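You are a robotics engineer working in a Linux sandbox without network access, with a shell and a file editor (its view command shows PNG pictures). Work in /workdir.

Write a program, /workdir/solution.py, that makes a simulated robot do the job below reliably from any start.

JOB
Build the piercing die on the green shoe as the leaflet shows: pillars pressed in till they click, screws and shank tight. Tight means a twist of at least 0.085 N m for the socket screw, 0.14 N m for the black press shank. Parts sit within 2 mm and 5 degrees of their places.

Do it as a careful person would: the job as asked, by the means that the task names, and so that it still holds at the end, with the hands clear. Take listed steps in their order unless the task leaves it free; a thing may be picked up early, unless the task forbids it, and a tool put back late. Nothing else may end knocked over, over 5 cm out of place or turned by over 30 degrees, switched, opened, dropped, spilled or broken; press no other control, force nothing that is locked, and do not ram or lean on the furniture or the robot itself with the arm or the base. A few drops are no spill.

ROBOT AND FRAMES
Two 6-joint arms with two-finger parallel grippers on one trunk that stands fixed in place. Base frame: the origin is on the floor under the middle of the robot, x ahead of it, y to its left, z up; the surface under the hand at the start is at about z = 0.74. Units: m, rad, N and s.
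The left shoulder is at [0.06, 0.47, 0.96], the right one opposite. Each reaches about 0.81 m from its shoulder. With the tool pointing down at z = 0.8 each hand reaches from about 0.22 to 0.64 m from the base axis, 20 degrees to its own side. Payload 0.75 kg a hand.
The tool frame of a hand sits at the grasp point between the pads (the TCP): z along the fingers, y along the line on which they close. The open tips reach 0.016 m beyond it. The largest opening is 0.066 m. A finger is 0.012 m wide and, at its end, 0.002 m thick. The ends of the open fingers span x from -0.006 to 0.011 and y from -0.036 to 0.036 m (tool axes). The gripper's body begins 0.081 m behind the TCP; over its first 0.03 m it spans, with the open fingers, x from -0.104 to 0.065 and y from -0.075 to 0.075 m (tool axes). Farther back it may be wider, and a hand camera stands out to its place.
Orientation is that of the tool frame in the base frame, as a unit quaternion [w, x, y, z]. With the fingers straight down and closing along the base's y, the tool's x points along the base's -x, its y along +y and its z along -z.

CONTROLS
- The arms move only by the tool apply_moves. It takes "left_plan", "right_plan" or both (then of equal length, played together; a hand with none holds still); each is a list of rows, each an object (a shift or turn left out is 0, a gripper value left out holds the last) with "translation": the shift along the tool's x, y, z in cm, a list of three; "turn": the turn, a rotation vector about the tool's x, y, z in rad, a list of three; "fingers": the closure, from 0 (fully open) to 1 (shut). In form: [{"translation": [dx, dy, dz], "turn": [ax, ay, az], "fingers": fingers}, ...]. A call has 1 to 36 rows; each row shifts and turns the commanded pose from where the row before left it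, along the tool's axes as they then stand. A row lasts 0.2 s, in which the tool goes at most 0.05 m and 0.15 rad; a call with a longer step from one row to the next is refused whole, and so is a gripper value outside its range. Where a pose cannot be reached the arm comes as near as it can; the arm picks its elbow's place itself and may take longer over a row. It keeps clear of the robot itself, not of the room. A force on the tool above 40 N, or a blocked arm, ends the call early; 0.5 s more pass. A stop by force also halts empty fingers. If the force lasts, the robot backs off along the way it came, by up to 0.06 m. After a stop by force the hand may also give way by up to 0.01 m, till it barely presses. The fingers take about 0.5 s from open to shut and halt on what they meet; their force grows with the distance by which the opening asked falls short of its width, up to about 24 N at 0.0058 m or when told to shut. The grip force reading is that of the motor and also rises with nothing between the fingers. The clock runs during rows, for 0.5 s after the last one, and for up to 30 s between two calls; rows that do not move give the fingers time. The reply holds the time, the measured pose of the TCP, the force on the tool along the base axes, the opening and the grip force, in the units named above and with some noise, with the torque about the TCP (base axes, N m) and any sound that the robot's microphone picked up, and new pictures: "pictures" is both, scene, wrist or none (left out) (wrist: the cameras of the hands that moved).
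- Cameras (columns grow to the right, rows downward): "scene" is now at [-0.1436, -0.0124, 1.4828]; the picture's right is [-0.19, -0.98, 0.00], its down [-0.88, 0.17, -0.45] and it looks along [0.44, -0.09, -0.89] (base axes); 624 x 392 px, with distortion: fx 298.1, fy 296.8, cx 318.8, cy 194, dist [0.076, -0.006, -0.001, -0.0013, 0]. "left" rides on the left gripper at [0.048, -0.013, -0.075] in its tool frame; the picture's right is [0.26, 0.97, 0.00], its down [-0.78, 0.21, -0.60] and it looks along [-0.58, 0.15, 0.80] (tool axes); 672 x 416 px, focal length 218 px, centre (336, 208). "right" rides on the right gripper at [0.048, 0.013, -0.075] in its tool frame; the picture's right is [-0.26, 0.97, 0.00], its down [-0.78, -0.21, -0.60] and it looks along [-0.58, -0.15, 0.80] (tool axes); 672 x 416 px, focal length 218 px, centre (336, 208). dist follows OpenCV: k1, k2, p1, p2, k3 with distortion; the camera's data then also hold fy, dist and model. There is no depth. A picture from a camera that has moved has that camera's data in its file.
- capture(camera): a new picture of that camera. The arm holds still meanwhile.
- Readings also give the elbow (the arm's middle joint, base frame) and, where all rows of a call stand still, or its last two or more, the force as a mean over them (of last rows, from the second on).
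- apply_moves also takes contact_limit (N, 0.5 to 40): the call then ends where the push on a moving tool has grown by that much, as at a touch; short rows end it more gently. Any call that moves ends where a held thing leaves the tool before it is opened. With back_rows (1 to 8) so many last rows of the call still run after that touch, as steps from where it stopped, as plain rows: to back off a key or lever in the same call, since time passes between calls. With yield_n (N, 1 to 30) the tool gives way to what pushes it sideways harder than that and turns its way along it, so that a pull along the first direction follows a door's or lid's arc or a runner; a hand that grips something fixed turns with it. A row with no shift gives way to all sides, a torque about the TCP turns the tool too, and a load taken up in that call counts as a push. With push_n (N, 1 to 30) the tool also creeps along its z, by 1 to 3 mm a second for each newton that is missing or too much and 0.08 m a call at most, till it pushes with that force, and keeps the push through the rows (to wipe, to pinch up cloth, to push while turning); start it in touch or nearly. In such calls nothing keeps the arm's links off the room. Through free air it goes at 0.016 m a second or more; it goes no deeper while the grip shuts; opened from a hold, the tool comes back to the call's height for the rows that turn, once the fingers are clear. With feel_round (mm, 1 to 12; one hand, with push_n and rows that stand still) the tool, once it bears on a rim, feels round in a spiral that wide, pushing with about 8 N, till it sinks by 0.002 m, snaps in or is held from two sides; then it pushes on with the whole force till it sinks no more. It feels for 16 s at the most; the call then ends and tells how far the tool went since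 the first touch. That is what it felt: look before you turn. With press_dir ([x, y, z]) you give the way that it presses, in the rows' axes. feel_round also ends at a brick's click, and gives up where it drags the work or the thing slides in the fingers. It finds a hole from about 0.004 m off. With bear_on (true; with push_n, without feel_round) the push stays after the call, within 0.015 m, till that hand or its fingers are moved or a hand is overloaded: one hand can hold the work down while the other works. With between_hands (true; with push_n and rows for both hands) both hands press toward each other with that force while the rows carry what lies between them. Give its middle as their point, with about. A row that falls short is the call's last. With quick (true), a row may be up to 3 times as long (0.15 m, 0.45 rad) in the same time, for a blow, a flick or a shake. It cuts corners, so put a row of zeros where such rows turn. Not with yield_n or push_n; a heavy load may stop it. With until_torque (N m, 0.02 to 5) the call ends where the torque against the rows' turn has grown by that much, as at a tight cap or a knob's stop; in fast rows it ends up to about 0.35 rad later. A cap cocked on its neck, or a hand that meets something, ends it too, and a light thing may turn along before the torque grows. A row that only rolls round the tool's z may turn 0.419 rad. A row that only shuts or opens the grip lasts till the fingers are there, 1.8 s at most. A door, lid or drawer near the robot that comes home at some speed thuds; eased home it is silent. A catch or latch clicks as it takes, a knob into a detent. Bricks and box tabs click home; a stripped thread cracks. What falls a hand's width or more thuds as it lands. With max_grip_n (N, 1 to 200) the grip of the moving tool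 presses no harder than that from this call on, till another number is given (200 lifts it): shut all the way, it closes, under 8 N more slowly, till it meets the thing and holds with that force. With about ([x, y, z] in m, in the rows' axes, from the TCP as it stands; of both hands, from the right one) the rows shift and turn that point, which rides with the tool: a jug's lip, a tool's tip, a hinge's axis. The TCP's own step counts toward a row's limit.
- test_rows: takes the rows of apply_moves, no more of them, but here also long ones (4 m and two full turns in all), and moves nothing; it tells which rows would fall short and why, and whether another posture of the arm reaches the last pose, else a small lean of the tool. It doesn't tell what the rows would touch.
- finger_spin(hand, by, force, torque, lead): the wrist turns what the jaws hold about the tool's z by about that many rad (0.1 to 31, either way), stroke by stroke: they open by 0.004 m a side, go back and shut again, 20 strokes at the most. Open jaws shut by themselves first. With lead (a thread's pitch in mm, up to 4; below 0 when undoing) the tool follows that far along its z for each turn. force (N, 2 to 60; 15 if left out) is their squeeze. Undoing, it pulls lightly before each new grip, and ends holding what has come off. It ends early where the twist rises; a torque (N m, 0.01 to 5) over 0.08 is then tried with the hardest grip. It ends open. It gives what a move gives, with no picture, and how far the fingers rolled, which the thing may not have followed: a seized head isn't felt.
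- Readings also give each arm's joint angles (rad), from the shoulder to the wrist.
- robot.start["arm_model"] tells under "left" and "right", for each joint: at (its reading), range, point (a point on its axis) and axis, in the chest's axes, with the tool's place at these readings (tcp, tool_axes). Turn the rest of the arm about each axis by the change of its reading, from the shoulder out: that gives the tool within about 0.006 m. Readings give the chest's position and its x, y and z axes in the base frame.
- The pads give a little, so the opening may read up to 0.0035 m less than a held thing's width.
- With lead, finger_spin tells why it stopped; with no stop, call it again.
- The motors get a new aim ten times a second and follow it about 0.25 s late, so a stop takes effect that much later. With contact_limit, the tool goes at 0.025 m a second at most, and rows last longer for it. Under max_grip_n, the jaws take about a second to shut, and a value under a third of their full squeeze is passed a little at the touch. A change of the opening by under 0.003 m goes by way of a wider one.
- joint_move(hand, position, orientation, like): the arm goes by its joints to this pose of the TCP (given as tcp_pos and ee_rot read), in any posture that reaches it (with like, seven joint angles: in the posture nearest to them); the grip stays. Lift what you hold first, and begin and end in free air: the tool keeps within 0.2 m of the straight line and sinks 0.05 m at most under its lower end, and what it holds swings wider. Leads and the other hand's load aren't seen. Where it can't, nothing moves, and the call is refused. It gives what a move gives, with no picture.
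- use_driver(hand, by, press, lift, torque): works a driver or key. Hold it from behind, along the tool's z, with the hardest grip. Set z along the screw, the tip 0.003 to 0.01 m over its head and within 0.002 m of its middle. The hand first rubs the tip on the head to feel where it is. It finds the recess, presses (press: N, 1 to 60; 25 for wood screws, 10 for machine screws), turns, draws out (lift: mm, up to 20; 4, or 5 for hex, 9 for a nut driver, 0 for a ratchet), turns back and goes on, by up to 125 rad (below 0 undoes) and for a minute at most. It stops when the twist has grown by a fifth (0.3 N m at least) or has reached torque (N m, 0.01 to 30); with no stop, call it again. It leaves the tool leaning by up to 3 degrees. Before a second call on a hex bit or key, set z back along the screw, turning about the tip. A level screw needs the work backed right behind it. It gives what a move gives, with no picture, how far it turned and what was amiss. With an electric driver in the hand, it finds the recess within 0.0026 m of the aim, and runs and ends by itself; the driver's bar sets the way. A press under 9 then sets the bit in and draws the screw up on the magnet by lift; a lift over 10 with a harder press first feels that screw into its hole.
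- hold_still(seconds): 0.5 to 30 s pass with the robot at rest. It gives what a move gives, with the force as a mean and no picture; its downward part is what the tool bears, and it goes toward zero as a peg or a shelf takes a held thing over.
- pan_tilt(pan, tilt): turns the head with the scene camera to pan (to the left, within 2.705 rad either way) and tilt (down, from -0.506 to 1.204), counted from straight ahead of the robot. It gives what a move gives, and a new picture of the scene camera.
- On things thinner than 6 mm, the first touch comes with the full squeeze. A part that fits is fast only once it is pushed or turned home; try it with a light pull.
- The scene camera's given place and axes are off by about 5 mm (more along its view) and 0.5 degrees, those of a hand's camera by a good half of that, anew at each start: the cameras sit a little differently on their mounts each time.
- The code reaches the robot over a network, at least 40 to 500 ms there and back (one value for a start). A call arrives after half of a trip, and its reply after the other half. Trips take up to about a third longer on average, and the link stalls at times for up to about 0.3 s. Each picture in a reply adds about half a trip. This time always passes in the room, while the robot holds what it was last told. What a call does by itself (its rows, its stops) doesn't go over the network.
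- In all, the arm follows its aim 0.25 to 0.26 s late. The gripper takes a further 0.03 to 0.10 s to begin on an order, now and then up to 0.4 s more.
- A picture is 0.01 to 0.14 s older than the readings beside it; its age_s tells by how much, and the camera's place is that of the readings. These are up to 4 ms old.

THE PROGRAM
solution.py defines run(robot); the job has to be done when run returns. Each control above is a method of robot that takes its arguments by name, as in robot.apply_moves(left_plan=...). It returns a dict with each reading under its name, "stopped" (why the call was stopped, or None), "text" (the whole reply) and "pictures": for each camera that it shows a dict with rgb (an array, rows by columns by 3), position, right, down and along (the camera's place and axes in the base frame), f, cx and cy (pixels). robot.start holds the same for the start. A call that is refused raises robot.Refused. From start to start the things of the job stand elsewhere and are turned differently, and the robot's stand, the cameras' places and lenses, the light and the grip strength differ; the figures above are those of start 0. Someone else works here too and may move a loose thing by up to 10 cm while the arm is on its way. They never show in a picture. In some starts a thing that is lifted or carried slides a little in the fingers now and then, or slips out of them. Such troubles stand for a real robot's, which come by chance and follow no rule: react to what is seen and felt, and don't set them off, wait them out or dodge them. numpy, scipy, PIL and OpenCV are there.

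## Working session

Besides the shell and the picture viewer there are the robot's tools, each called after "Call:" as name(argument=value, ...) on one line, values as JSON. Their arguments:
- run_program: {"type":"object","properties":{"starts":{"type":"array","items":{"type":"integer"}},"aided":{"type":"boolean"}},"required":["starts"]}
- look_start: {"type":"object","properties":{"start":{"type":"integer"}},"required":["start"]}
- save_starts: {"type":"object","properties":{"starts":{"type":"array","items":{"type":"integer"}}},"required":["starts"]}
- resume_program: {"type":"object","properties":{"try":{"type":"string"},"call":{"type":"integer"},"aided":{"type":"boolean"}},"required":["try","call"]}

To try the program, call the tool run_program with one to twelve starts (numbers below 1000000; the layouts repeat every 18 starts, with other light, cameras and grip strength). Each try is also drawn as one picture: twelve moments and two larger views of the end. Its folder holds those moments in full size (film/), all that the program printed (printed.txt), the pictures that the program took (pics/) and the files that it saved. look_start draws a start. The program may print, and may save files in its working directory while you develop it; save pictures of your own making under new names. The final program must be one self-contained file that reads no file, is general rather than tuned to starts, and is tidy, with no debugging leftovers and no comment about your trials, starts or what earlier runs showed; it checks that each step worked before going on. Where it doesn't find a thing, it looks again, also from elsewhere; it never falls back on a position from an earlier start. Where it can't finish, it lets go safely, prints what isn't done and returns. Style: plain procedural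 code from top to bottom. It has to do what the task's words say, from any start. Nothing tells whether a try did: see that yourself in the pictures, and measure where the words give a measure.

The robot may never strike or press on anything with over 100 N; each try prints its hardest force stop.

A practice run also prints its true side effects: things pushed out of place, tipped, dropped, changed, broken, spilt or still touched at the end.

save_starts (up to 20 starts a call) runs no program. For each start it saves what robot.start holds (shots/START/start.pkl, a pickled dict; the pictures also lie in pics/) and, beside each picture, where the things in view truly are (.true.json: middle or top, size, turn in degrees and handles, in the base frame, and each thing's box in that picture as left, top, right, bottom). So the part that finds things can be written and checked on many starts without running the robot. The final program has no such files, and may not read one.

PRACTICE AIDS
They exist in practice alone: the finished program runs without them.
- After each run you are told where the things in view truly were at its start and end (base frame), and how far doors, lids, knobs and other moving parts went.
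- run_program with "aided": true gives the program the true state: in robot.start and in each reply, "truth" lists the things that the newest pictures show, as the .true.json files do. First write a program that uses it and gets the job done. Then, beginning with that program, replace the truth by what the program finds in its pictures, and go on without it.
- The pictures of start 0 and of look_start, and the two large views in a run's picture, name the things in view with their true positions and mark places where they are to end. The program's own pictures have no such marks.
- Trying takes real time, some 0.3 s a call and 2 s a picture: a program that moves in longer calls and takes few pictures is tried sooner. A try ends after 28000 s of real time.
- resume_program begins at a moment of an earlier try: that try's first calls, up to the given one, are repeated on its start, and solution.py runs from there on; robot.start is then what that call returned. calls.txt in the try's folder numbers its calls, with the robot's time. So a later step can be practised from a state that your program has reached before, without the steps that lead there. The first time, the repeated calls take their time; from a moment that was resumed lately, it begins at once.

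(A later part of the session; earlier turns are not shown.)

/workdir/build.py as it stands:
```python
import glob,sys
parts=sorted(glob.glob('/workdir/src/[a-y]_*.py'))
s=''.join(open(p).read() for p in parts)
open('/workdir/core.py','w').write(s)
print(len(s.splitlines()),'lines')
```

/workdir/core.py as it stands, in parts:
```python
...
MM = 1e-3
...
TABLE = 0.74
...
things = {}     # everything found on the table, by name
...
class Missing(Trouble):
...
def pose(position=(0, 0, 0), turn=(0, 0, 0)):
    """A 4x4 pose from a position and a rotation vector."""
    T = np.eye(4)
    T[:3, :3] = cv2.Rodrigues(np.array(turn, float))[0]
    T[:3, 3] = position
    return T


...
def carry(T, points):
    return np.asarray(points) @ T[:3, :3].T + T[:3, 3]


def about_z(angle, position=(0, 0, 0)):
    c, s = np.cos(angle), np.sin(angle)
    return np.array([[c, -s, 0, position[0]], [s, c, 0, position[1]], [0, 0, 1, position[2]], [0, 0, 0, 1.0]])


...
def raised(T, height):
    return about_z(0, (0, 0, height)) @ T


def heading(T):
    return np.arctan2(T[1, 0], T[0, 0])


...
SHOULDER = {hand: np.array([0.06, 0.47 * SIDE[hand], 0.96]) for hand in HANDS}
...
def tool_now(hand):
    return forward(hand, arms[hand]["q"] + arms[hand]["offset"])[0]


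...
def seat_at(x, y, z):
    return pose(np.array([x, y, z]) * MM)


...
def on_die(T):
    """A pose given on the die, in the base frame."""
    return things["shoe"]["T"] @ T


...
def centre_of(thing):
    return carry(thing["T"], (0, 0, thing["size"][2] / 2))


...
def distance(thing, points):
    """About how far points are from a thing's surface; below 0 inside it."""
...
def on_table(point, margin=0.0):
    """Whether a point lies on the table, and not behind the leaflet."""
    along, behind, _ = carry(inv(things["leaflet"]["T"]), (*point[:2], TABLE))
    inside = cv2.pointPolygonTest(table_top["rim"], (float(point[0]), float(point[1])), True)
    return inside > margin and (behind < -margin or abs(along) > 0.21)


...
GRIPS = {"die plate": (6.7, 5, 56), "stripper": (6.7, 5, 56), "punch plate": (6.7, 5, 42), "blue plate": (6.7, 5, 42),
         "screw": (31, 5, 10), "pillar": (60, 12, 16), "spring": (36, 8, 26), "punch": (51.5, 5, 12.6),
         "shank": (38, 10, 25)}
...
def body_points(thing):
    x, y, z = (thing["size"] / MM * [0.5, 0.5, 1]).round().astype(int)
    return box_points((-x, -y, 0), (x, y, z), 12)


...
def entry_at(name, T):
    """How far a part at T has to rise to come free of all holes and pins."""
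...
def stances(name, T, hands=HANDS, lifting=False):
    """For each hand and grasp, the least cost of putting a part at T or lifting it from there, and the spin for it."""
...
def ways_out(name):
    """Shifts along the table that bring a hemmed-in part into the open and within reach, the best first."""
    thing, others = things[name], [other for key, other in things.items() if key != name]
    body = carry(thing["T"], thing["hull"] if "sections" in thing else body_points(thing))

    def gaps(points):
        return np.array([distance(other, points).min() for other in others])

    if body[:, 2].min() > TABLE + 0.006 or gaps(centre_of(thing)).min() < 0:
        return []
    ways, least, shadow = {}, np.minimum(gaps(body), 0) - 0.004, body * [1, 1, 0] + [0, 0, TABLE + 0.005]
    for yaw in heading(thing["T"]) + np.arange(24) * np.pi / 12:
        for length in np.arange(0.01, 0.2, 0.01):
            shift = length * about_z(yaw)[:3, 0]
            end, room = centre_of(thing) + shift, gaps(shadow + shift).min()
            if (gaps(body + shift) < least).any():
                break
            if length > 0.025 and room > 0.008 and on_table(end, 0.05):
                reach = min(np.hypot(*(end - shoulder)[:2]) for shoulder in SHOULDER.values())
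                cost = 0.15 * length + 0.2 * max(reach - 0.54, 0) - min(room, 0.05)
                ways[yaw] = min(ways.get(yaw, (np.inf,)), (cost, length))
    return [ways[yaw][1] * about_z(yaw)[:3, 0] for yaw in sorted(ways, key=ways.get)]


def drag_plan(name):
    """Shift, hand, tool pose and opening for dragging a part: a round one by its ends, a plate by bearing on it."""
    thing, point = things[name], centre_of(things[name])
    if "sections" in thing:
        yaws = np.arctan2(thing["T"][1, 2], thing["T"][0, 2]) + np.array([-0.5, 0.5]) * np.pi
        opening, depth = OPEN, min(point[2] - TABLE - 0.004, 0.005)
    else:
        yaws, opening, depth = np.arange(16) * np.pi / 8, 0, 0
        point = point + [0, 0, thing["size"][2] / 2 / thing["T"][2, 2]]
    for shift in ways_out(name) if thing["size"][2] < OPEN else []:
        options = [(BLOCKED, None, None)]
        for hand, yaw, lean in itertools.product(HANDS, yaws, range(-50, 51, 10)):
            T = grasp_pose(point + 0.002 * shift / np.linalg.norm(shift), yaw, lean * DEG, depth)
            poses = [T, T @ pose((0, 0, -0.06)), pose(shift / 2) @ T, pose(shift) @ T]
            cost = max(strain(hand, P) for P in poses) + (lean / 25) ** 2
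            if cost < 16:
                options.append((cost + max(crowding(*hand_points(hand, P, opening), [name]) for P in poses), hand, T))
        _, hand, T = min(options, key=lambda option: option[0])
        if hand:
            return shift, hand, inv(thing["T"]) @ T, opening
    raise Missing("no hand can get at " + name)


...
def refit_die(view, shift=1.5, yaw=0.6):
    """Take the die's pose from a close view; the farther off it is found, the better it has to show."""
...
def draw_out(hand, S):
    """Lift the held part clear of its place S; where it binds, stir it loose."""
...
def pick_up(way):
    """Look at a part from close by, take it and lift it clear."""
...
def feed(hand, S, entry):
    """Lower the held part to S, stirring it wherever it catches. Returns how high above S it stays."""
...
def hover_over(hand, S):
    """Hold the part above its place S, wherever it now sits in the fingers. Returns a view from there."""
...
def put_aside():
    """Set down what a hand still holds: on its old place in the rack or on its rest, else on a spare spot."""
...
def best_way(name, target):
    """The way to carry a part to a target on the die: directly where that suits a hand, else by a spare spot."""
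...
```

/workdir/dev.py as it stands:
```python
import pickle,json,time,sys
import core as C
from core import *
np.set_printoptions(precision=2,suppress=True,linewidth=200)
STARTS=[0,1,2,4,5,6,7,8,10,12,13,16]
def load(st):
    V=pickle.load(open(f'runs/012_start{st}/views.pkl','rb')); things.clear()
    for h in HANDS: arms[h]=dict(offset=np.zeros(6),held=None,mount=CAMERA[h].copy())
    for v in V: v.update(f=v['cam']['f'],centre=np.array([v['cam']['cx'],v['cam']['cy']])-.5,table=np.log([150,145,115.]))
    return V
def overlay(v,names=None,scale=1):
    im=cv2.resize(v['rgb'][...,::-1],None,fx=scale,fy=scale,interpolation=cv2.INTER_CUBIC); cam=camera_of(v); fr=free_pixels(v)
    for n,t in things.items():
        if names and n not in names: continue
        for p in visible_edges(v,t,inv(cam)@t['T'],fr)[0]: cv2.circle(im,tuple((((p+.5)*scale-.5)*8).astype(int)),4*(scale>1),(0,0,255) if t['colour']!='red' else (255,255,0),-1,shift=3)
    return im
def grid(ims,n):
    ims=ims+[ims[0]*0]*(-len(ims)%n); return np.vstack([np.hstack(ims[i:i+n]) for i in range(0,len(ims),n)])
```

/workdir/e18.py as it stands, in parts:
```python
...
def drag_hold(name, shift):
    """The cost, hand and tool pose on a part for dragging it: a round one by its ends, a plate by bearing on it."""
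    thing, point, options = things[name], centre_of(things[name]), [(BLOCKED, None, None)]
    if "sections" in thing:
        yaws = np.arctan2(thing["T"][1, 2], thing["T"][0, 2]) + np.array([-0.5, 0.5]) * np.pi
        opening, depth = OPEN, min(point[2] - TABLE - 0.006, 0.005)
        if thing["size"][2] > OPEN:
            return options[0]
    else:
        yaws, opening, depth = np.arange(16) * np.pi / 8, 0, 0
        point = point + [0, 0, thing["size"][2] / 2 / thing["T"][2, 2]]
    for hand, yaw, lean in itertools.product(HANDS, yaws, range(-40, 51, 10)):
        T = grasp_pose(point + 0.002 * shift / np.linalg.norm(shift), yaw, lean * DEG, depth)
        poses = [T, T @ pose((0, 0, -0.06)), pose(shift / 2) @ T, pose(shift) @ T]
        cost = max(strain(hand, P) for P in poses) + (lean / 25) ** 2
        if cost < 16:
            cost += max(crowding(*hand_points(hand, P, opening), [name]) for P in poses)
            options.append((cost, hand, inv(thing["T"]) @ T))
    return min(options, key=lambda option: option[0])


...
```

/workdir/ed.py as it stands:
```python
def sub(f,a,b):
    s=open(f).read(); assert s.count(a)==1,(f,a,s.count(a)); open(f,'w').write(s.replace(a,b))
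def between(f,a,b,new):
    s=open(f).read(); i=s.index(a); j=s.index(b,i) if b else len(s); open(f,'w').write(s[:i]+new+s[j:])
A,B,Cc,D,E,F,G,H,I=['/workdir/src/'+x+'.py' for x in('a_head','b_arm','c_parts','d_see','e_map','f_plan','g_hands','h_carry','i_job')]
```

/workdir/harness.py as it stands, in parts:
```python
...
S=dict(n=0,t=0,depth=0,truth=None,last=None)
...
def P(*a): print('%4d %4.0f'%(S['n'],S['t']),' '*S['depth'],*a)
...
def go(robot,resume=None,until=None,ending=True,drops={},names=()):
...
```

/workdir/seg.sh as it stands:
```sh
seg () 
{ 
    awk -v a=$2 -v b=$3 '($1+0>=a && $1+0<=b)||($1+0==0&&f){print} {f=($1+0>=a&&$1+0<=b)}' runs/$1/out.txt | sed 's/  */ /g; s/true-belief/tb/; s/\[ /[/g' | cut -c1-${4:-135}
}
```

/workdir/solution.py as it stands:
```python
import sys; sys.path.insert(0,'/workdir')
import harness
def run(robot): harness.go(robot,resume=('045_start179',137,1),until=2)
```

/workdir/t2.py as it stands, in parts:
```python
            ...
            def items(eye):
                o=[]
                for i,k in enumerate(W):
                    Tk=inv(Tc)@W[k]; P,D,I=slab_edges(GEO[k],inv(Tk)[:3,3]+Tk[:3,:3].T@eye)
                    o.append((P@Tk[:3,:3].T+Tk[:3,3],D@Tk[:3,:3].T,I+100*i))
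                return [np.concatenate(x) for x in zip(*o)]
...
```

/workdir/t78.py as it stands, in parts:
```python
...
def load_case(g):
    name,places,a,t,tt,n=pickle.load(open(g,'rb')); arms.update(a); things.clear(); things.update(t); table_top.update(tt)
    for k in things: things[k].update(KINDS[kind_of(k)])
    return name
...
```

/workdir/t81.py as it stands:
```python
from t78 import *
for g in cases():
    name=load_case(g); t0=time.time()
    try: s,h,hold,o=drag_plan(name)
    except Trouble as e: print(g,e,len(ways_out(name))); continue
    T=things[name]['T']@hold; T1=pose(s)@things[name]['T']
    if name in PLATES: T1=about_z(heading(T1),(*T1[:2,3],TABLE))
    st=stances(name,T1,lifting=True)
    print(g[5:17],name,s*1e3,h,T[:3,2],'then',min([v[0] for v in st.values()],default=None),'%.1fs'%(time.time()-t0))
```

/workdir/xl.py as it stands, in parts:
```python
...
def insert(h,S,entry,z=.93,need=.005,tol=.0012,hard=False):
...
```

```bash
cd /workdir && python - <<'EOF'
from t78 import *
name=load_case('runs/045_start179/lost_137.pkl'); th=things[name]; body=carry(th['T'],body_points(th)); sh=body*[1,1,0]+[0,0,TABLE+.005]
for d in (np.pi,np.pi+.1,np.pi-.1):
  w=about_z(heading(th['T'])+d)[:3,0]; print(w)
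  for L in np.arange(0,.2,.02): print(L,{k:(round(distance(o,body+L*w).min()*1e3),round(distance(o,sh+L*w).min()*1e3)) for k,o in things.items() if k!=name and distance(o,sh+L*w).min()<.02})
EOF
```

```text
[0.98 0.22 0.  ]
0.0 {'shoe': (1, -5), 'die plate': (20, 20), 'short rest': (-2, -2)}
0.02 {'shoe': (1, -5), 'die plate': (20, 20), 'short rest': (-1, -1)}
0.04 {'shoe': (0, -5), 'die plate': (19, 19), 'short rest': (2, 2), 'rack': (14, 14)}
0.06 {'shoe': (3, -5), 'short rest': (5, 5), 'rack': (0, 0), 'punch 4': (17, 19)}
0.08 {'shoe': (3, -5), 'short rest': (9, 9), 'rack': (-14, -5), 'punch 3': (15, 15), 'punch 4': (0, 5)}
0.1 {'shoe': (5, -4), 'short rest': (12, 12), 'rack': (-15, -5), 'punch 3': (1, 5), 'punch 4': (-1, 5)}
0.12 {'shoe': (8, 1), 'short rest': (15, 15), 'rack': (-15, -5), 'punch 3': (-1, 5), 'punch 4': (1, 5)}
0.14 {'shoe': (9, 8), 'short rest': (19, 19), 'rack': (-16, -5), 'punch 3': (0, 5), 'punch 4': (1, 5)}
0.16 {'rack': (-16, -5), 'punch 3': (1, 5), 'punch 4': (-1, 5)}
0.18 {'rack': (-16, -5), 'punch 3': (3, 5), 'punch 4': (-2, 5)}
[0.95 0.31 0.  ]
0.0 {'shoe': (1, -5), 'die plate': (20, 20), 'short rest': (-2, -2)}
0.02 {'shoe': (1, -5), 'short rest': (-3, -3)}
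0.04 {'shoe': (3, -5), 'short rest': (-2, -2), 'rack': (16, 16)}
0.06 {'shoe': (3, -5), 'short rest': (-1, -1), 'rack': (-1, -1), 'punch 4': (17, 19)}
0.08 {'shoe': (8, -1), 'short rest': (1, 1), 'rack': (-14, -5), 'punch 3': (14, 15), 'punch 4': (-3, 5)}
0.1 {'shoe': (8, 5), 'short rest': (2, 2), 'rack': (-16, -5), 'punch 2': (17, 17), 'punch 3': (1, 5), 'punch 4': (0, 5)}
0.12 {'shoe': (12, 12), 'short rest': (4, 4), 'rack': (-17, -5), 'punch 2': (11, 11), 'punch 3': (-1, 5), 'punch 4': (2, 5)}
0.14 {'shoe': (19, 19), 'short rest': (5, 5), 'rack': (-15, -5), 'punch 2': (9, 9), 'punch 3': (1, 5), 'punch 4': (2, 5)}
0.16 {'short rest': (6, 6), 'rack': (-16, -5), 'punch 2': (6, 6), 'punch 3': (2, 5), 'punch 4': (1, 5)}
0.18 {'short rest': (11, 11), 'rack': (-15, -5), 'punch 2': (4, 5), 'punch 3': (3, 5), 'punch 4': (1, 5)}
[0.99 0.12 0.  ]
0.0 {'shoe': (1, -5), 'die plate': (20, 20), 'short rest': (-2, -2)}
0.02 {'shoe': (-1, -5), 'die plate': (18, 18), 'short rest': (0, 0)}
0.04 {'shoe': (-2, -5), 'die plate': (15, 17), 'short rest': (6, 6), 'rack': (14, 14)}
0.06 {'shoe': (-1, -5), 'die plate': (18, 18), 'short rest': (11, 11), 'rack': (0, 0), 'punch 4': (18, 19)}
0.08 {'shoe': (2, -5), 'short rest': (16, 16), 'rack': (-15, -5), 'punch 3': (15, 15), 'punch 4': (0, 5)}
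0.1 {'shoe': (3, -5), 'rack': (-15, -5), 'punch 3': (2, 5), 'punch 4': (1, 5)}
0.12 {'shoe': (3, -5), 'rack': (-16, -5), 'punch 3': (1, 5), 'punch 4': (3, 5)}
0.14 {'shoe': (8, 7), 'rack': (-17, -5), 'punch 3': (4, 5), 'punch 4': (2, 5)}
0.16 {'rack': (-16, -5), 'punch 3': (6, 6), 'punch 4': (-1, 5)}
0.18 {'rack': (-15, -5), 'punch 3': (9, 9), 'punch 4': (0, 5)}
```

```bash
cd /workdir && cat > e20.py <<'EOF'
from ed import *
between(F,'    ways, least, shadow = {}','def drag_plan','''    ways, least, shadow = [], np.minimum(gaps(body), 0) - 0.004, body * [1, 1, 0] + [0, 0, TABLE + 0.005]
    for yaw in heading(thing["T"]) + np.arange(48) * np.pi / 24:
        for length in np.arange(0.01, 0.2, 0.015):
            shift = length * about_z(yaw)[:3, 0]
            end, room = centre_of(thing) + shift, min(gaps(shadow + shift).min(), 0.05)
            if (gaps(body + shift) < least).any():
                break
            if length > 0.03 and on_table(end, 0.05):
                reach = min(np.hypot(*(end - shoulder)[:2]) for shoulder in SHOULDER.values())
                ways.append((0.15 * abs(length - 0.06) + 0.2 * max(reach - 0.54, 0) - room, shift))
    ways.sort(key=lambda way: way[0])
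    return (shift for _, shift in ways[:25] if stances(name, pose(shift) @ thing["T"]))


''')
sub(F,'TABLE - 0.004, 0.005)','TABLE - 0.006, 0.005)')
EOF
python e20.py && python build.py && time python t81.py
```

```text
2142 lines
034_start55/ punch 2 [-54.29   8.79   0.  ] left [ 0.49  0.11 -0.87] then 1.6017857285184987 1.3s
034_start77/ screw 1 [-54.75  -5.22   0.  ] left [ 0.57  0.3  -0.77] then 5.537940226247254 1.1sTraceback (most recent call last):
  File "/workdir/t81.py", line 4, in <module>
    try: s,h,hold,o=drag_plan(name)
                    ~~~~~~~~~^^^^^^
  File "/workdir/core.py", line 1287, in drag_plan
    raise Missing("no hand can get at " + name)
core.Missing: no hand can get at spring 1

During handling of the above exception, another exception occurred:

Traceback (most recent call last):
  File "/workdir/t81.py", line 5, in <module>
    except Trouble as e: print(g,e,len(ways_out(name))); continue
                                   ~~~^^^^^^^^^^^^^^^^
TypeError: object of type 'generator' has no len()

real	0m9.054s
user	0m9.140s
sys	0m0.033s
```

```bash
cd /workdir && sed -i 's/len(ways_out(name))/len(list(ways_out(name)))/' t81.py && time python t81.py
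```

```text
034_start55/ punch 2 [-54.29   8.79   0.  ] left [ 0.49  0.11 -0.87] then 1.6017857285184987 1.2s
034_start77/ screw 1 [-54.75  -5.22   0.  ] left [ 0.57  0.3  -0.77] then 5.537940226247254 1.0s
runs/034_start81/lost_488.pkl no hand can get at spring 1 25
034_start82/ spring 1 [-76.88  36.26   0.  ] right [ 0.3   0.16 -0.94] then 1.734688757953653 0.9s
runs/035_start100/lost_754.pkl no hand can get at punch plate 0
runs/035_start104/lost_872.pkl no hand can get at blue plate 0
035_start97/ shank [-88.24 -47.05   0.  ] right [ 0.21  0.46 -0.87] then 2.716268674157188 1.1s
runs/037_start116/lost_590.pkl no hand can get at punch 1 0
runs/044_start173/lost_632.pkl no hand can get at shank 25
045_start179 stripper [54.95 -2.29  0.  ] left [ 0. -0. -1.] then None 0.6s
046_start179 stripper [54.95 -2.29  0.  ] left [ 0. -0. -1.] then None 0.6s
real	0m45.286s
user	0m45.374s
sys	0m0.036s
```

```bash
cd /workdir && cat > e21.py <<'EOF'
from ed import *
sub(F,'- room, shift))','- room, room, shift))')
sub(F,'return (shift for _, shift in ways[:25] if stances(','return (shift for _, room, shift in ways[:25] if room > 0.02 or stances(')
EOF
python e21.py && python build.py && awk 'length>120' core.py
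```

```text
2142 lines
```

Call:
resume_program(try="045_start179", call=137, aided=true)

```text
start 179: the program ran to its end; ended at 649 s after 79 calls; force stops 0; side effects: pd shoe was pushed out of place; picture: runs/047_start179/film.png
truly, at the start (base frame, m): bright die plate middle [0.28, 0.141, 0.765], turned -68.0 degrees; black stripper plate middle [0.372, 0.179, 0.765], turned -68.0 degrees; red die spring middle [0.233, -0.309, 0.763], turned -171.0 degrees; red die spring middle [0.542, 0.034, 0.763], turned -15.0 degrees; piercing punch middle [0.503, 0.199, 0.777], turned -104.0 degrees; piercing punch middle [0.494, 0.164, 0.777], turned -104.0 degrees; grey punch plate middle [0.322, -0.285, 0.765], turned -93.0 degrees; blue pressure plate middle [0.412, -0.29, 0.765], turned -93.0 degrees; guide pillar middle [0.527, 0.296, 0.819], turned -104.0 degrees; socket screw middle [0.61, -0.087, 0.757], turned 164.0 degrees; guide pillar middle [0.514, 0.243, 0.819], turned -104.0 degrees; socket screw middle [0.252, -0.185, 0.757], turned 62.0 degrees; black press shank middle [0.562, -0.257, 0.765], turned -136.0 degrees; plate rest middle [0.326, 0.16, 0.75], turned -68.0 degrees; drilled block middle [0.503, 0.199, 0.76], turned -104.0 degrees; green die shoe middle [0.449, -0.05, 0.762], turned -90.0 degrees
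truly, at the end (base frame, m): bright die plate middle [0.348, -0.042, 0.767], turned 88.0 degrees; black stripper plate middle [0.348, -0.042, 0.778], turned 88.0 degrees; red die spring middle [0.233, -0.309, 0.763], turned -171.0 degrees; grey punch plate middle [0.322, -0.285, 0.765], turned -93.0 degrees; blue pressure plate middle [0.412, -0.29, 0.765], turned -93.0 degrees; guide pillar middle [0.527, 0.296, 0.819], turned -104.0 degrees; guide pillar middle [0.514, 0.243, 0.819], turned -104.0 degrees; socket screw middle [0.252, -0.185, 0.757], turned 62.0 degrees; black press shank middle [0.562, -0.257, 0.765], turned -136.0 degrees; green die shoe middle [0.348, -0.042, 0.762], turned -92.0 degrees; plate rest middle [0.326, 0.161, 0.75], turned -69.0 degrees; plate rest middle [0.367, -0.287, 0.75], turned -93.0 degrees; drilled block middle [0.503, 0.199, 0.76], turned -104.0 degrees; orange hex key middle [0.499, -0.384, 0.809], turned -95.0 degrees; drilled block middle [0.505, -0.306, 0.771], turned -95.0 degrees; leaflet middle [0.748, -0.049, 0.873], turned -86.0 degrees
```

```bash
cd /workdir && . seg.sh; seg 047_start179 0 999 140 | head -70
```

```text
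 137 0 == STATE step 1 stripper
 137 0 bring stripper [0. 0. 33.] 0.0 None
 137 0 drag_out stripper
 140 443 fit stripper s0.75 n228 [0.1 -1.7 0.4 -0.1 0.1 0.1] tb [-1.3 -2.2 0.1] z[0.74, 0.78] tilt 28 yaw 12.0
 140 443 = settle 2.4
 142 447 = dip 8.0 [-113.9 -19.1 28.6] tilt 0.2 F[-5. 7. 17.] tz-0.02 o0.0
stripper had to be dragged into the open
 146 455 look_for stripper 0
 146 455 survey 0
 177 574 = likeliest stripper [np.float64(0.96), np.float64(0.88), np.float64(0.83), np.float64(0.82)]
 177 574 found stripper [385. 74. 758.] tilt 31 tb [0. -4.2 0.6] z[0.74, 0.778] tilt 31 yaw -2.0
 177 574 pick_up stripper left c22.0 lean -15
 180 588 fit stripper s0.85 n276 [1. -0.6 0.4 0.1 0.3 -0.3] tb [-1. -3.6 0.2] z[0.74, 0.778] tilt 31 yaw -2.0
 183 593 draw_out left [385.9 71. 754.5]
 184 595 = move [-109.9 35.9 35.1] tilt 31.6 F[13. -9. -13.] tz0.20 o55.7
 185 596 held stripper 0.80 0.80 0.80 [0.4 -0.5 0.1 0. 0.5 0.2] tb [-1.9 -3.4 -0.3] z[0.76, 0.798] tilt 31 yaw -2.0
 185 596 set_down left [0. 0. 33.] True
 188 604 fit die s0.93 n173 [0.3 -0.6 0.1] tb [-2.1 -3.1 11. ] z
 191 609 held stripper 0.80 [0.1 -0.1 0.1 -0.4 0. -0.2] tb [-3.2 -5.1 -2. ] z[0.803, 0.816] tilt 1 yaw 88.0
 191 609 feed left [350.1 -38.9 773. ] 10.5
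 194 612 = trim [0.3 0.4 45.5] tilt 0.4 F[-7. 10. -0.] tz0.00 o55.7
 195 613 = dip 5.0 [2.3 0.9 45.2] tilt 0.9 F[-2. 2. 3.] tz0.03 o55.7
 196 618 = stir 2.0 2.5 [3.4 1.3 45.2] tilt 1.1 F[-2. 2. 3.] tz0.03 o55.7
 197 619 = dip 4.0 [3.4 1.3 45.2] tilt 1.1 F[-4. 6. 5.] tz0.01 o55.7
 198 625 = stir 3.0 2.5 [2.5 0.6 45. ] tilt 0.7 F[9. -14. 6.] tz0.06 o55.7
 199 626 = dip 4.0 [2.5 0.6 44.9] tilt 0.8 F[1. -0. 5.] tz-0.07 o55.7
 199 626 = feed 11.9
 199 626 draw_out left [350.1 -38.9 773. ]
 200 628 = move [1.6 2.1 63.3] tilt 0.8 F[1. -0. -12.] tz0.10 o55.7
 203 632 fit die s0.94 n169 [-0.3 0.2 0. ] tb [-1.8 -3.3 11. ] z
 206 637 held stripper 0.81 [0. 0. 0.1 -0. -0.1 -0.2] tb [-3.2 -4.8 -1.9] z[0.8, 0.813] tilt 1 yaw 88.0
 206 637 feed left [349.8 -36.7 773. ] 10.5
 209 640 = trim [-1.1 -0.1 44.9] tilt 0.6 F[-2. 2. -1.] tz-0.05 o55.7
 210 641 = dip 4.4 [-1.2 0.4 41. ] tilt 0.6 F[-5. 6. -0.] tz-0.17 o55.7
 211 643 = dip 4.0 [-1.2 0.3 37.1] tilt 0.5 F[-9. 13. -2.] tz0.10 o55.7
 212 644 = move [-0.3 0.7 34.2] tilt 0.6 F[5. -6. 8.] tz-0.19 o55.8
 212 644 = feed 1.2
 216 649 fit die s0.89 n221 [0. 0.1 -0.3] tb [-1.8 -3.4 11. ] z
 216 649 fit stripper s0.76 n270 [0.4 0.2 1.8 0.3 0.7 0.1] tb [-2.3 -3.6 -1.8] z[0.773, 0.783] tilt 0 yaw 88.0
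 216 649 = off_seat 1.8
 216 649 = off_seat 1.8
 216 649 == STATE until
 216 649 END cpu 7
```

```bash
cd /workdir && cat > exp_shank.py <<'EOF'
import sys; sys.path.insert(0,'/workdir')
import harness as Hn, core as C, numpy as np
from core import *
def run(robot):
    def do_step(kind,seat,early):
        seat=seat_at(*seat); name='shank'
        for grip in ((31,14,25),(38,10,25)):
            GRIPS['shank']=grip; Hn.P('GRIP',grip); things[name]['home']=things[name]['T']
            way=C.best_way(name,raised(seat,early*MM)); C.pick_up(way); hand=way['hand']; target=way['target']@about_z(way['spins'][1])
            for o in [(0,0),(1.5,0),(-1.5,0),(0,1.5),(0,-1.5),(2.5,0),(-2.5,0),(0,2.5),(0,-2.5),(0,0)]:
                Hn.P('TRIAL',o); Hn.S['t_step']=Hn.S['t'] or 1e9
                C.refit_die(C.hover_over(hand,on_die(target)))
                y=tool_now(hand)[:3,1]; x=np.cross(y,(0,0,1)); d=(o[0]*x+o[1]*y)*MM; d[2]=0
                C.feed(hand,pose(d)@on_die(target),entry_at(name,on_die(target))); C.draw_out(hand,on_die(target))
            C.put_aside()
    C.do_step=do_step
    Hn.go(robot,resume=('045_start177',620),ending=False)
EOF
cp exp_shank.py solution.py
```

```text
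(no output)
```

Call:
resume_program(try="045_start177", call=620, aided=true)

```text
start 177: the program ran to its end; ended at 2064 s after 260 calls; force stops 0; side effects: pd shoe was pushed out of place; picture: runs/048_start177/film.png
truly, at the start (base frame, m): bright die plate middle [0.33, 0.194, 0.765], turned -83.0 degrees; black stripper plate middle [0.429, 0.206, 0.765], turned -83.0 degrees; red die spring middle [0.283, -0.171, 0.763], turned -148.0 degrees; red die spring middle [0.578, -0.087, 0.763], turned -169.0 degrees; piercing punch middle [0.537, 0.255, 0.777], turned -105.0 degrees; piercing punch middle [0.528, 0.221, 0.777], turned -105.0 degrees; piercing punch middle [0.519, 0.186, 0.777], turned -105.0 degrees; piercing punch middle [0.51, 0.151, 0.777], turned -105.0 degrees; grey punch plate middle [0.291, -0.357, 0.765], turned -71.0 degrees; blue pressure plate middle [0.376, -0.328, 0.765], turned -71.0 degrees; guide pillar middle [0.563, 0.352, 0.819], turned -105.0 degrees; socket screw middle [0.24, -0.01, 0.757], turned -103.0 degrees; guide pillar middle [0.549, 0.299, 0.819], turned -105.0 degrees; socket screw middle [0.6, -0.166, 0.757], turned 79.0 degrees; black press shank middle [0.556, -0.43, 0.765], turned -47.0 degrees; green die shoe middle [0.449, -0.05, 0.762], turned -90.0 degrees
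truly, at the end (base frame, m): bright die plate middle [0.347, -0.034, 0.767], turned 90.0 degrees; black stripper plate middle [0.347, -0.034, 0.778], turned -90.0 degrees; red die spring middle [0.347, -0.117, 0.789], turned -149.0 degrees; red die spring middle [0.348, 0.049, 0.789], turned -153.0 degrees; piercing punch middle [0.348, 0.015, 0.805], turned -168.0 degrees; piercing punch middle [0.348, -0.018, 0.805], turned -136.0 degrees; piercing punch middle [0.347, -0.051, 0.805], turned -137.0 degrees; piercing punch middle [0.347, -0.083, 0.805], turned -132.0 degrees; grey punch plate middle [0.348, -0.034, 0.817], turned -90.0 degrees; blue pressure plate middle [0.347, -0.034, 0.837], turned -90.0 degrees; guide pillar middle [0.347, -0.117, 0.8], turned -96.0 degrees; guide pillar middle [0.348, 0.049, 0.8], turned -136.0 degrees; black press shank middle [0.412, -0.494, 0.765], turned -151.0 degrees; orange hex key middle [0.516, -0.425, 0.809], turned -94.0 degrees; plate rest middle [0.333, -0.342, 0.75], turned -71.0 degrees; drilled block middle [0.522, -0.347, 0.771], turned -94.0 degrees
```

```bash
cd /workdir && cat > shx.sh <<'EOF'
awk '/GRIP|pick_up/{print ""; print} /TRIAL/{sub(/.*TRIAL/,""); printf "\n%s ",$0; k=0} /= (dip|stir)/{s=$0; sub(/.*\[ */,"",s); s=$0; sub(/ tilt.*/,"",s); sub(/.*\[/,"[",s); printf "%s ",s} /held shank/{z=$0; sub(/.* z\[/,"z",z); sub(/,.*tilt /," t",z); sub(/ yaw.*/,"",z); if(k++)printf "%s ",z} /seen_sunk/{s=$0; sub(/.*seen_sunk /,"",s); sub(/ s0.* tilt /," t",s); printf "%s | ",s} /Error|TROUBLE/{print}' runs/$1/out.txt | sed 's/  */ /g; s/\[ /[/g' | cut -c1-200
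EOF
bash shx.sh 048_start177
```

```text
 620 0 GRIP (31, 14, 25)

 620 0 pick_up shank right c3.3 lean 20

 (0, 0) [-0.6 0.2 101.7] [-0.4 -0.2 98.9] z0.838 t0 True h 1.5 die 0.2 t0.3 | 
 (1.5, 0) [-1.8 0.2 102.7] [-3.7 -1.2 102.5] z0.842 t0 False h 5.1 die -0.0 t0.1 | [-3.8 1.9 102.5] z0.842 t1 False h 5.1 die 0.0 t0.9 | 
 (-1.5, 0) [1.3 -1.5 102.1] [0.7 -1.1 99. ] z0.838 t0 True h 1.4 die -0.2 t0.3 | 
 (0, 1.5) [-1.4 -0.8 102.6] [0.1 -0.6 98.9] z0.838 t1 True h 1.4 die -0.1 t0.5 | 
 (0, -1.5) [0.8 2.5 102.5] [-0.4 2.6 102.5] z0.842 t1 False h 5.0 die -0.1 t0.4 | [-1.9 1.5 102.6] z0.842 t1 False h 5.1 die -0.3 t0.4 | 
 (2.5, 0) [-2.2 1.4 102.6] [-4.3 2.6 102.6] z0.842 t1 False h 5.1 die -0.0 t0.6 | [-4.2 2.7 102.6] z0.842 t1 False h 5.2 die -0.0 t0.5 | 
 (-2.5, 0) [0.9 -2.2 102.6] [0.6 -1.2 101.7] z0.841 t0 False h 4.0 die -0.1 t0.4 | [0.5 -0.9 99.4] z0.838 t1 True h 1.8 die 0.1 t0.4 | 
 (0, 2.5) [-1.6 -3. 102.8] [-4.1 -2.3 102.5] z0.842 t1 False h 5.2 die -0.1 t0.5 | [-3.4 -1.7 102.6] z0.842 t1 False h 5.1 die 0.1 t0.4 | 
 (0, -2.5) [1.3 2.4 102.6] [-0.6 3. 102.7] z0.842 t0 False h 5.2 die 0.0 t0.2 | [-1. 3.2 102.7] z0.842 t1 False h 5.2 die 0.0 t0.4 | 
 (0, 0) [0.4 -0.7 99. ] [-0.5 0.2 99.1] z0.838 t0 True h 1.7 die 0.6 t0.3 | z0.759 t1 [394.7 212.7 1. ] [395. 212.4 1. ] [395. 212.5 1. ] [394.3 213. 1.3] [394.2 213. 1.3] 
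 752 1801 GRIP (38, 10, 25)

 752 1801 pick_up shank right c3.1 lean 20
z0.757 t0 
 (0, 0) [-0.2 0.1 102. ] [-0.1 -0.2 98.9] z0.838 t0 True h 1.4 die -0.1 t0.6 | 
 (1.5, 0) [-1.5 1.1 102.6] [-5.1 2. 102.5] z0.842 t1 False h 5.1 die -0.1 t0.8 | [-3.6 1.9 102.5] z0.841 t4 False h 5.1 die 0.0 t3.6 | 
 (-1.5, 0) [1. -2.3 102.3] [0.8 -1. 98.9] z0.838 t0 True h 1.4 die -0.1 t0.2 | 
 (0, 1.5) [-1.8 -1.2 102.4] [-2.5 -2.1 102.1] z0.841 t3 False h 4.7 die 0.0 t2.1 | [-1.3 -1.9 102.4] z0.84 t5 False h 5.0 die 0.1 t4.2 | 
 (0, -1.5) [0.4 1.6 102.4] [0.1 1.8 102.3] z0.842 t1 False h 4.9 die 0.0 t0.8 | [0.1 1.1 102.3] z0.84 t6 False h 5.2 die 0.1 t5.4 | 
 (2.5, 0) [-2.4 1.4 102.3] [-0.7 0.1 98.8] z0.838 t0 True h 1.4 die 0.1 t0.3 | 
 (-2.5, 0) [2.4 -1.3 102.5] [1.7 -1.1 102.2] z0.842 t1 False h 4.9 die -0.2 t0.7 | [2.1 -1.5 102.3] z0.842 t1 False h 4.8 die -0.3 t1.2 | 
 (0, 2.5) [-1.3 -2.5 102.4] [-2.6 -3.5 102.1] z0.841 t2 False h 4.9 die -0.4 t2.1 | [-1.2 -3.7 102.2] z0.841 t2 False h 4.6 die -0.4 t2.1 | 
 (0, -2.5) [-0.1 1.8 102.5] [1.6 3.8 102.5] z0.842 t0 False h 5.0 die -0.1 t0.4 | [0.4 -0.3 99.6] z0.838 t0 True h 1.4 die -0.1 t0.1 | 
 (0, 0) [0.4 -0.7 99. ] [-0.4 -0.1 98.8] z0.838 t0 True h 1.4 die 0.0 t0.3 | z0.76 t0 [459.6 68.2 0.5] 
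```

```bash
cd /workdir && ls && grep -n '"shank"' src/*.py && grep -n "def seen_sunk" -A32 src/h_carry.py
```

```text
__pycache__
an1.py
an2.py
an3.py
an4.py
an5.py
an6.py
band.py
build.py
cl.py
core.py
crop.py
dev.py
e1.py
e10.py
e11.py
e12.py
e13.py
e14.py
e15.py
e16.py
e17.py
e18.py
e19.py
e2.py
e20.py
e21.py
e3.py
e4.py
e5.py
e6.py
e7.py
e8.py
e9.py
ed.py
ev.sh
exp_punch.py
exp_shank.py
exp_tw.py
fd.py
harness.py
kin0.py
lay.py
lost.py
lv.py
mont.py
pics
plan18.py
runs
seg.sh
sh.sh
shots
show.py
shx.sh
sl.py
sl2.py
sm.py
solution.py
src
start0
stub.py
t1.py
t10.py
t11.py
t12.py
t13.py
t14.py
t15.py
t16.py
t17.py
t18.py
t19.py
t2.py
t20.py
t21.py
t22.py
t23.py
t24.py
t25.py
t26.py
t27.py
t28.py
t29.py
t3.py
t30.py
t31.py
t32.py
t33.py
t34.py
t35.py
t36.py
t37.py
t38.py
t39.py
t4.py
t40.py
t41.py
t42.py
t43.py
t44.py
t45.py
t46.py
t47.py
t48.py
t49.py
t5.py
t50.py
t51.py
t52.py
t53.py
t54.py
t55.py
t56.py
t57.py
t58.py
t59.py
t6.py
t60.py
t61.py
t62.py
t63.py
t64.py
t65.py
t66.py
t67.py
t68.py
t69.py
t7.py
t70.py
t71.py
t72.py
t73.py
t74.py
t75.py
t76.py
t77.py
t78.py
t79.py
t8.py
t80.py
t81.py
t9.py
tq.py
v
vis0.py
vis1.py
vw.py
xl.py
xlib.py
src/c_parts.py:37:    "shank": turned([(6, 0, 9.5), (12.4, 9.5, 48), (11, 10, 49.5)], "dark", 0.14),
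src/e_map.py:6:SMALL_PARTS = ("spring 1", "spring 2", "shank", "screw 1", "screw 2")
src/f_plan.py:8:         "shank": (38, 10, 25)}
src/i_job.py:4:THREADS = {"screw": (1.0, 4, 0.21), "shank": (1.5, 12, 0.26)}
src/i_job.py:236:         + [("blue plate", (0, 0, 92), 0), ("shank", (0, 0, 92.5), 5)])
77:def seen_sunk(hand, S):
78-    """Whether a picture shows the held part upright, and as low against the die as its place S."""
79-    view = look(hand)
80-    refit_held(view)
81-    T = things[arms[hand]["held"]]["T"]
82-    lifted = fit(view, die(), spread_of(1, 2, 0.25, 0.3))["T"][2, 3] - TABLE
83-    return -0.004 < T[2, 3] - S[2, 3] - lifted < 0.0018 and T[2, 2] > np.cos(4 * DEG)
84-
85-
86-def feed(hand, S, entry):
87-    """Lower the held part to S, stirring it wherever it catches. Returns how high above S it stays."""
88-    name, grip = arms[hand]["held"], arms[hand]["grip"]
89-    thing, slender = things[name], kind_of(name) in SLENDER
90-    loose = kind_of(name) == "punch"        # its point has play in the first hole, and has a second one to find
91-
92-    def height():
93-        return thing["T"][2, 3] - S[2, 3]
94-
95-    move(hand, raised(S, entry + 0.004) @ inv(grip), 0.3)
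96-    gap, out = max(height() - entry, 0), S[:2, 3] - SHOULDER[hand][:2]
97-    swing = out * gap * (SHOULDER[hand][2] - thing["T"][2, 3]) / (out @ out)      # a dip swings the hand inward
98-    trim(hand, pose((*swing, 0)) @ S)
99-    dip(hand, max(height() - entry, 0) + 0.003)
100-    if 0 < entry < 0.006:       # too shallow for the joints to tell whether the part is in
101-        for _ in range(2):
102-            stir(hand, S, 0.002, 0.0025)
103-            if seen_sunk(hand, S):
104-                return 0.0
105-        return entry
106-    caught, stirs, line = height() > entry - 0.002, 0, None
107-    while height() > 0.0012 and not thing.get("clicked"):
108-        if stirs >= (2 if slender or height() > entry - 0.003 else 4) + (not caught):
109-            break
```

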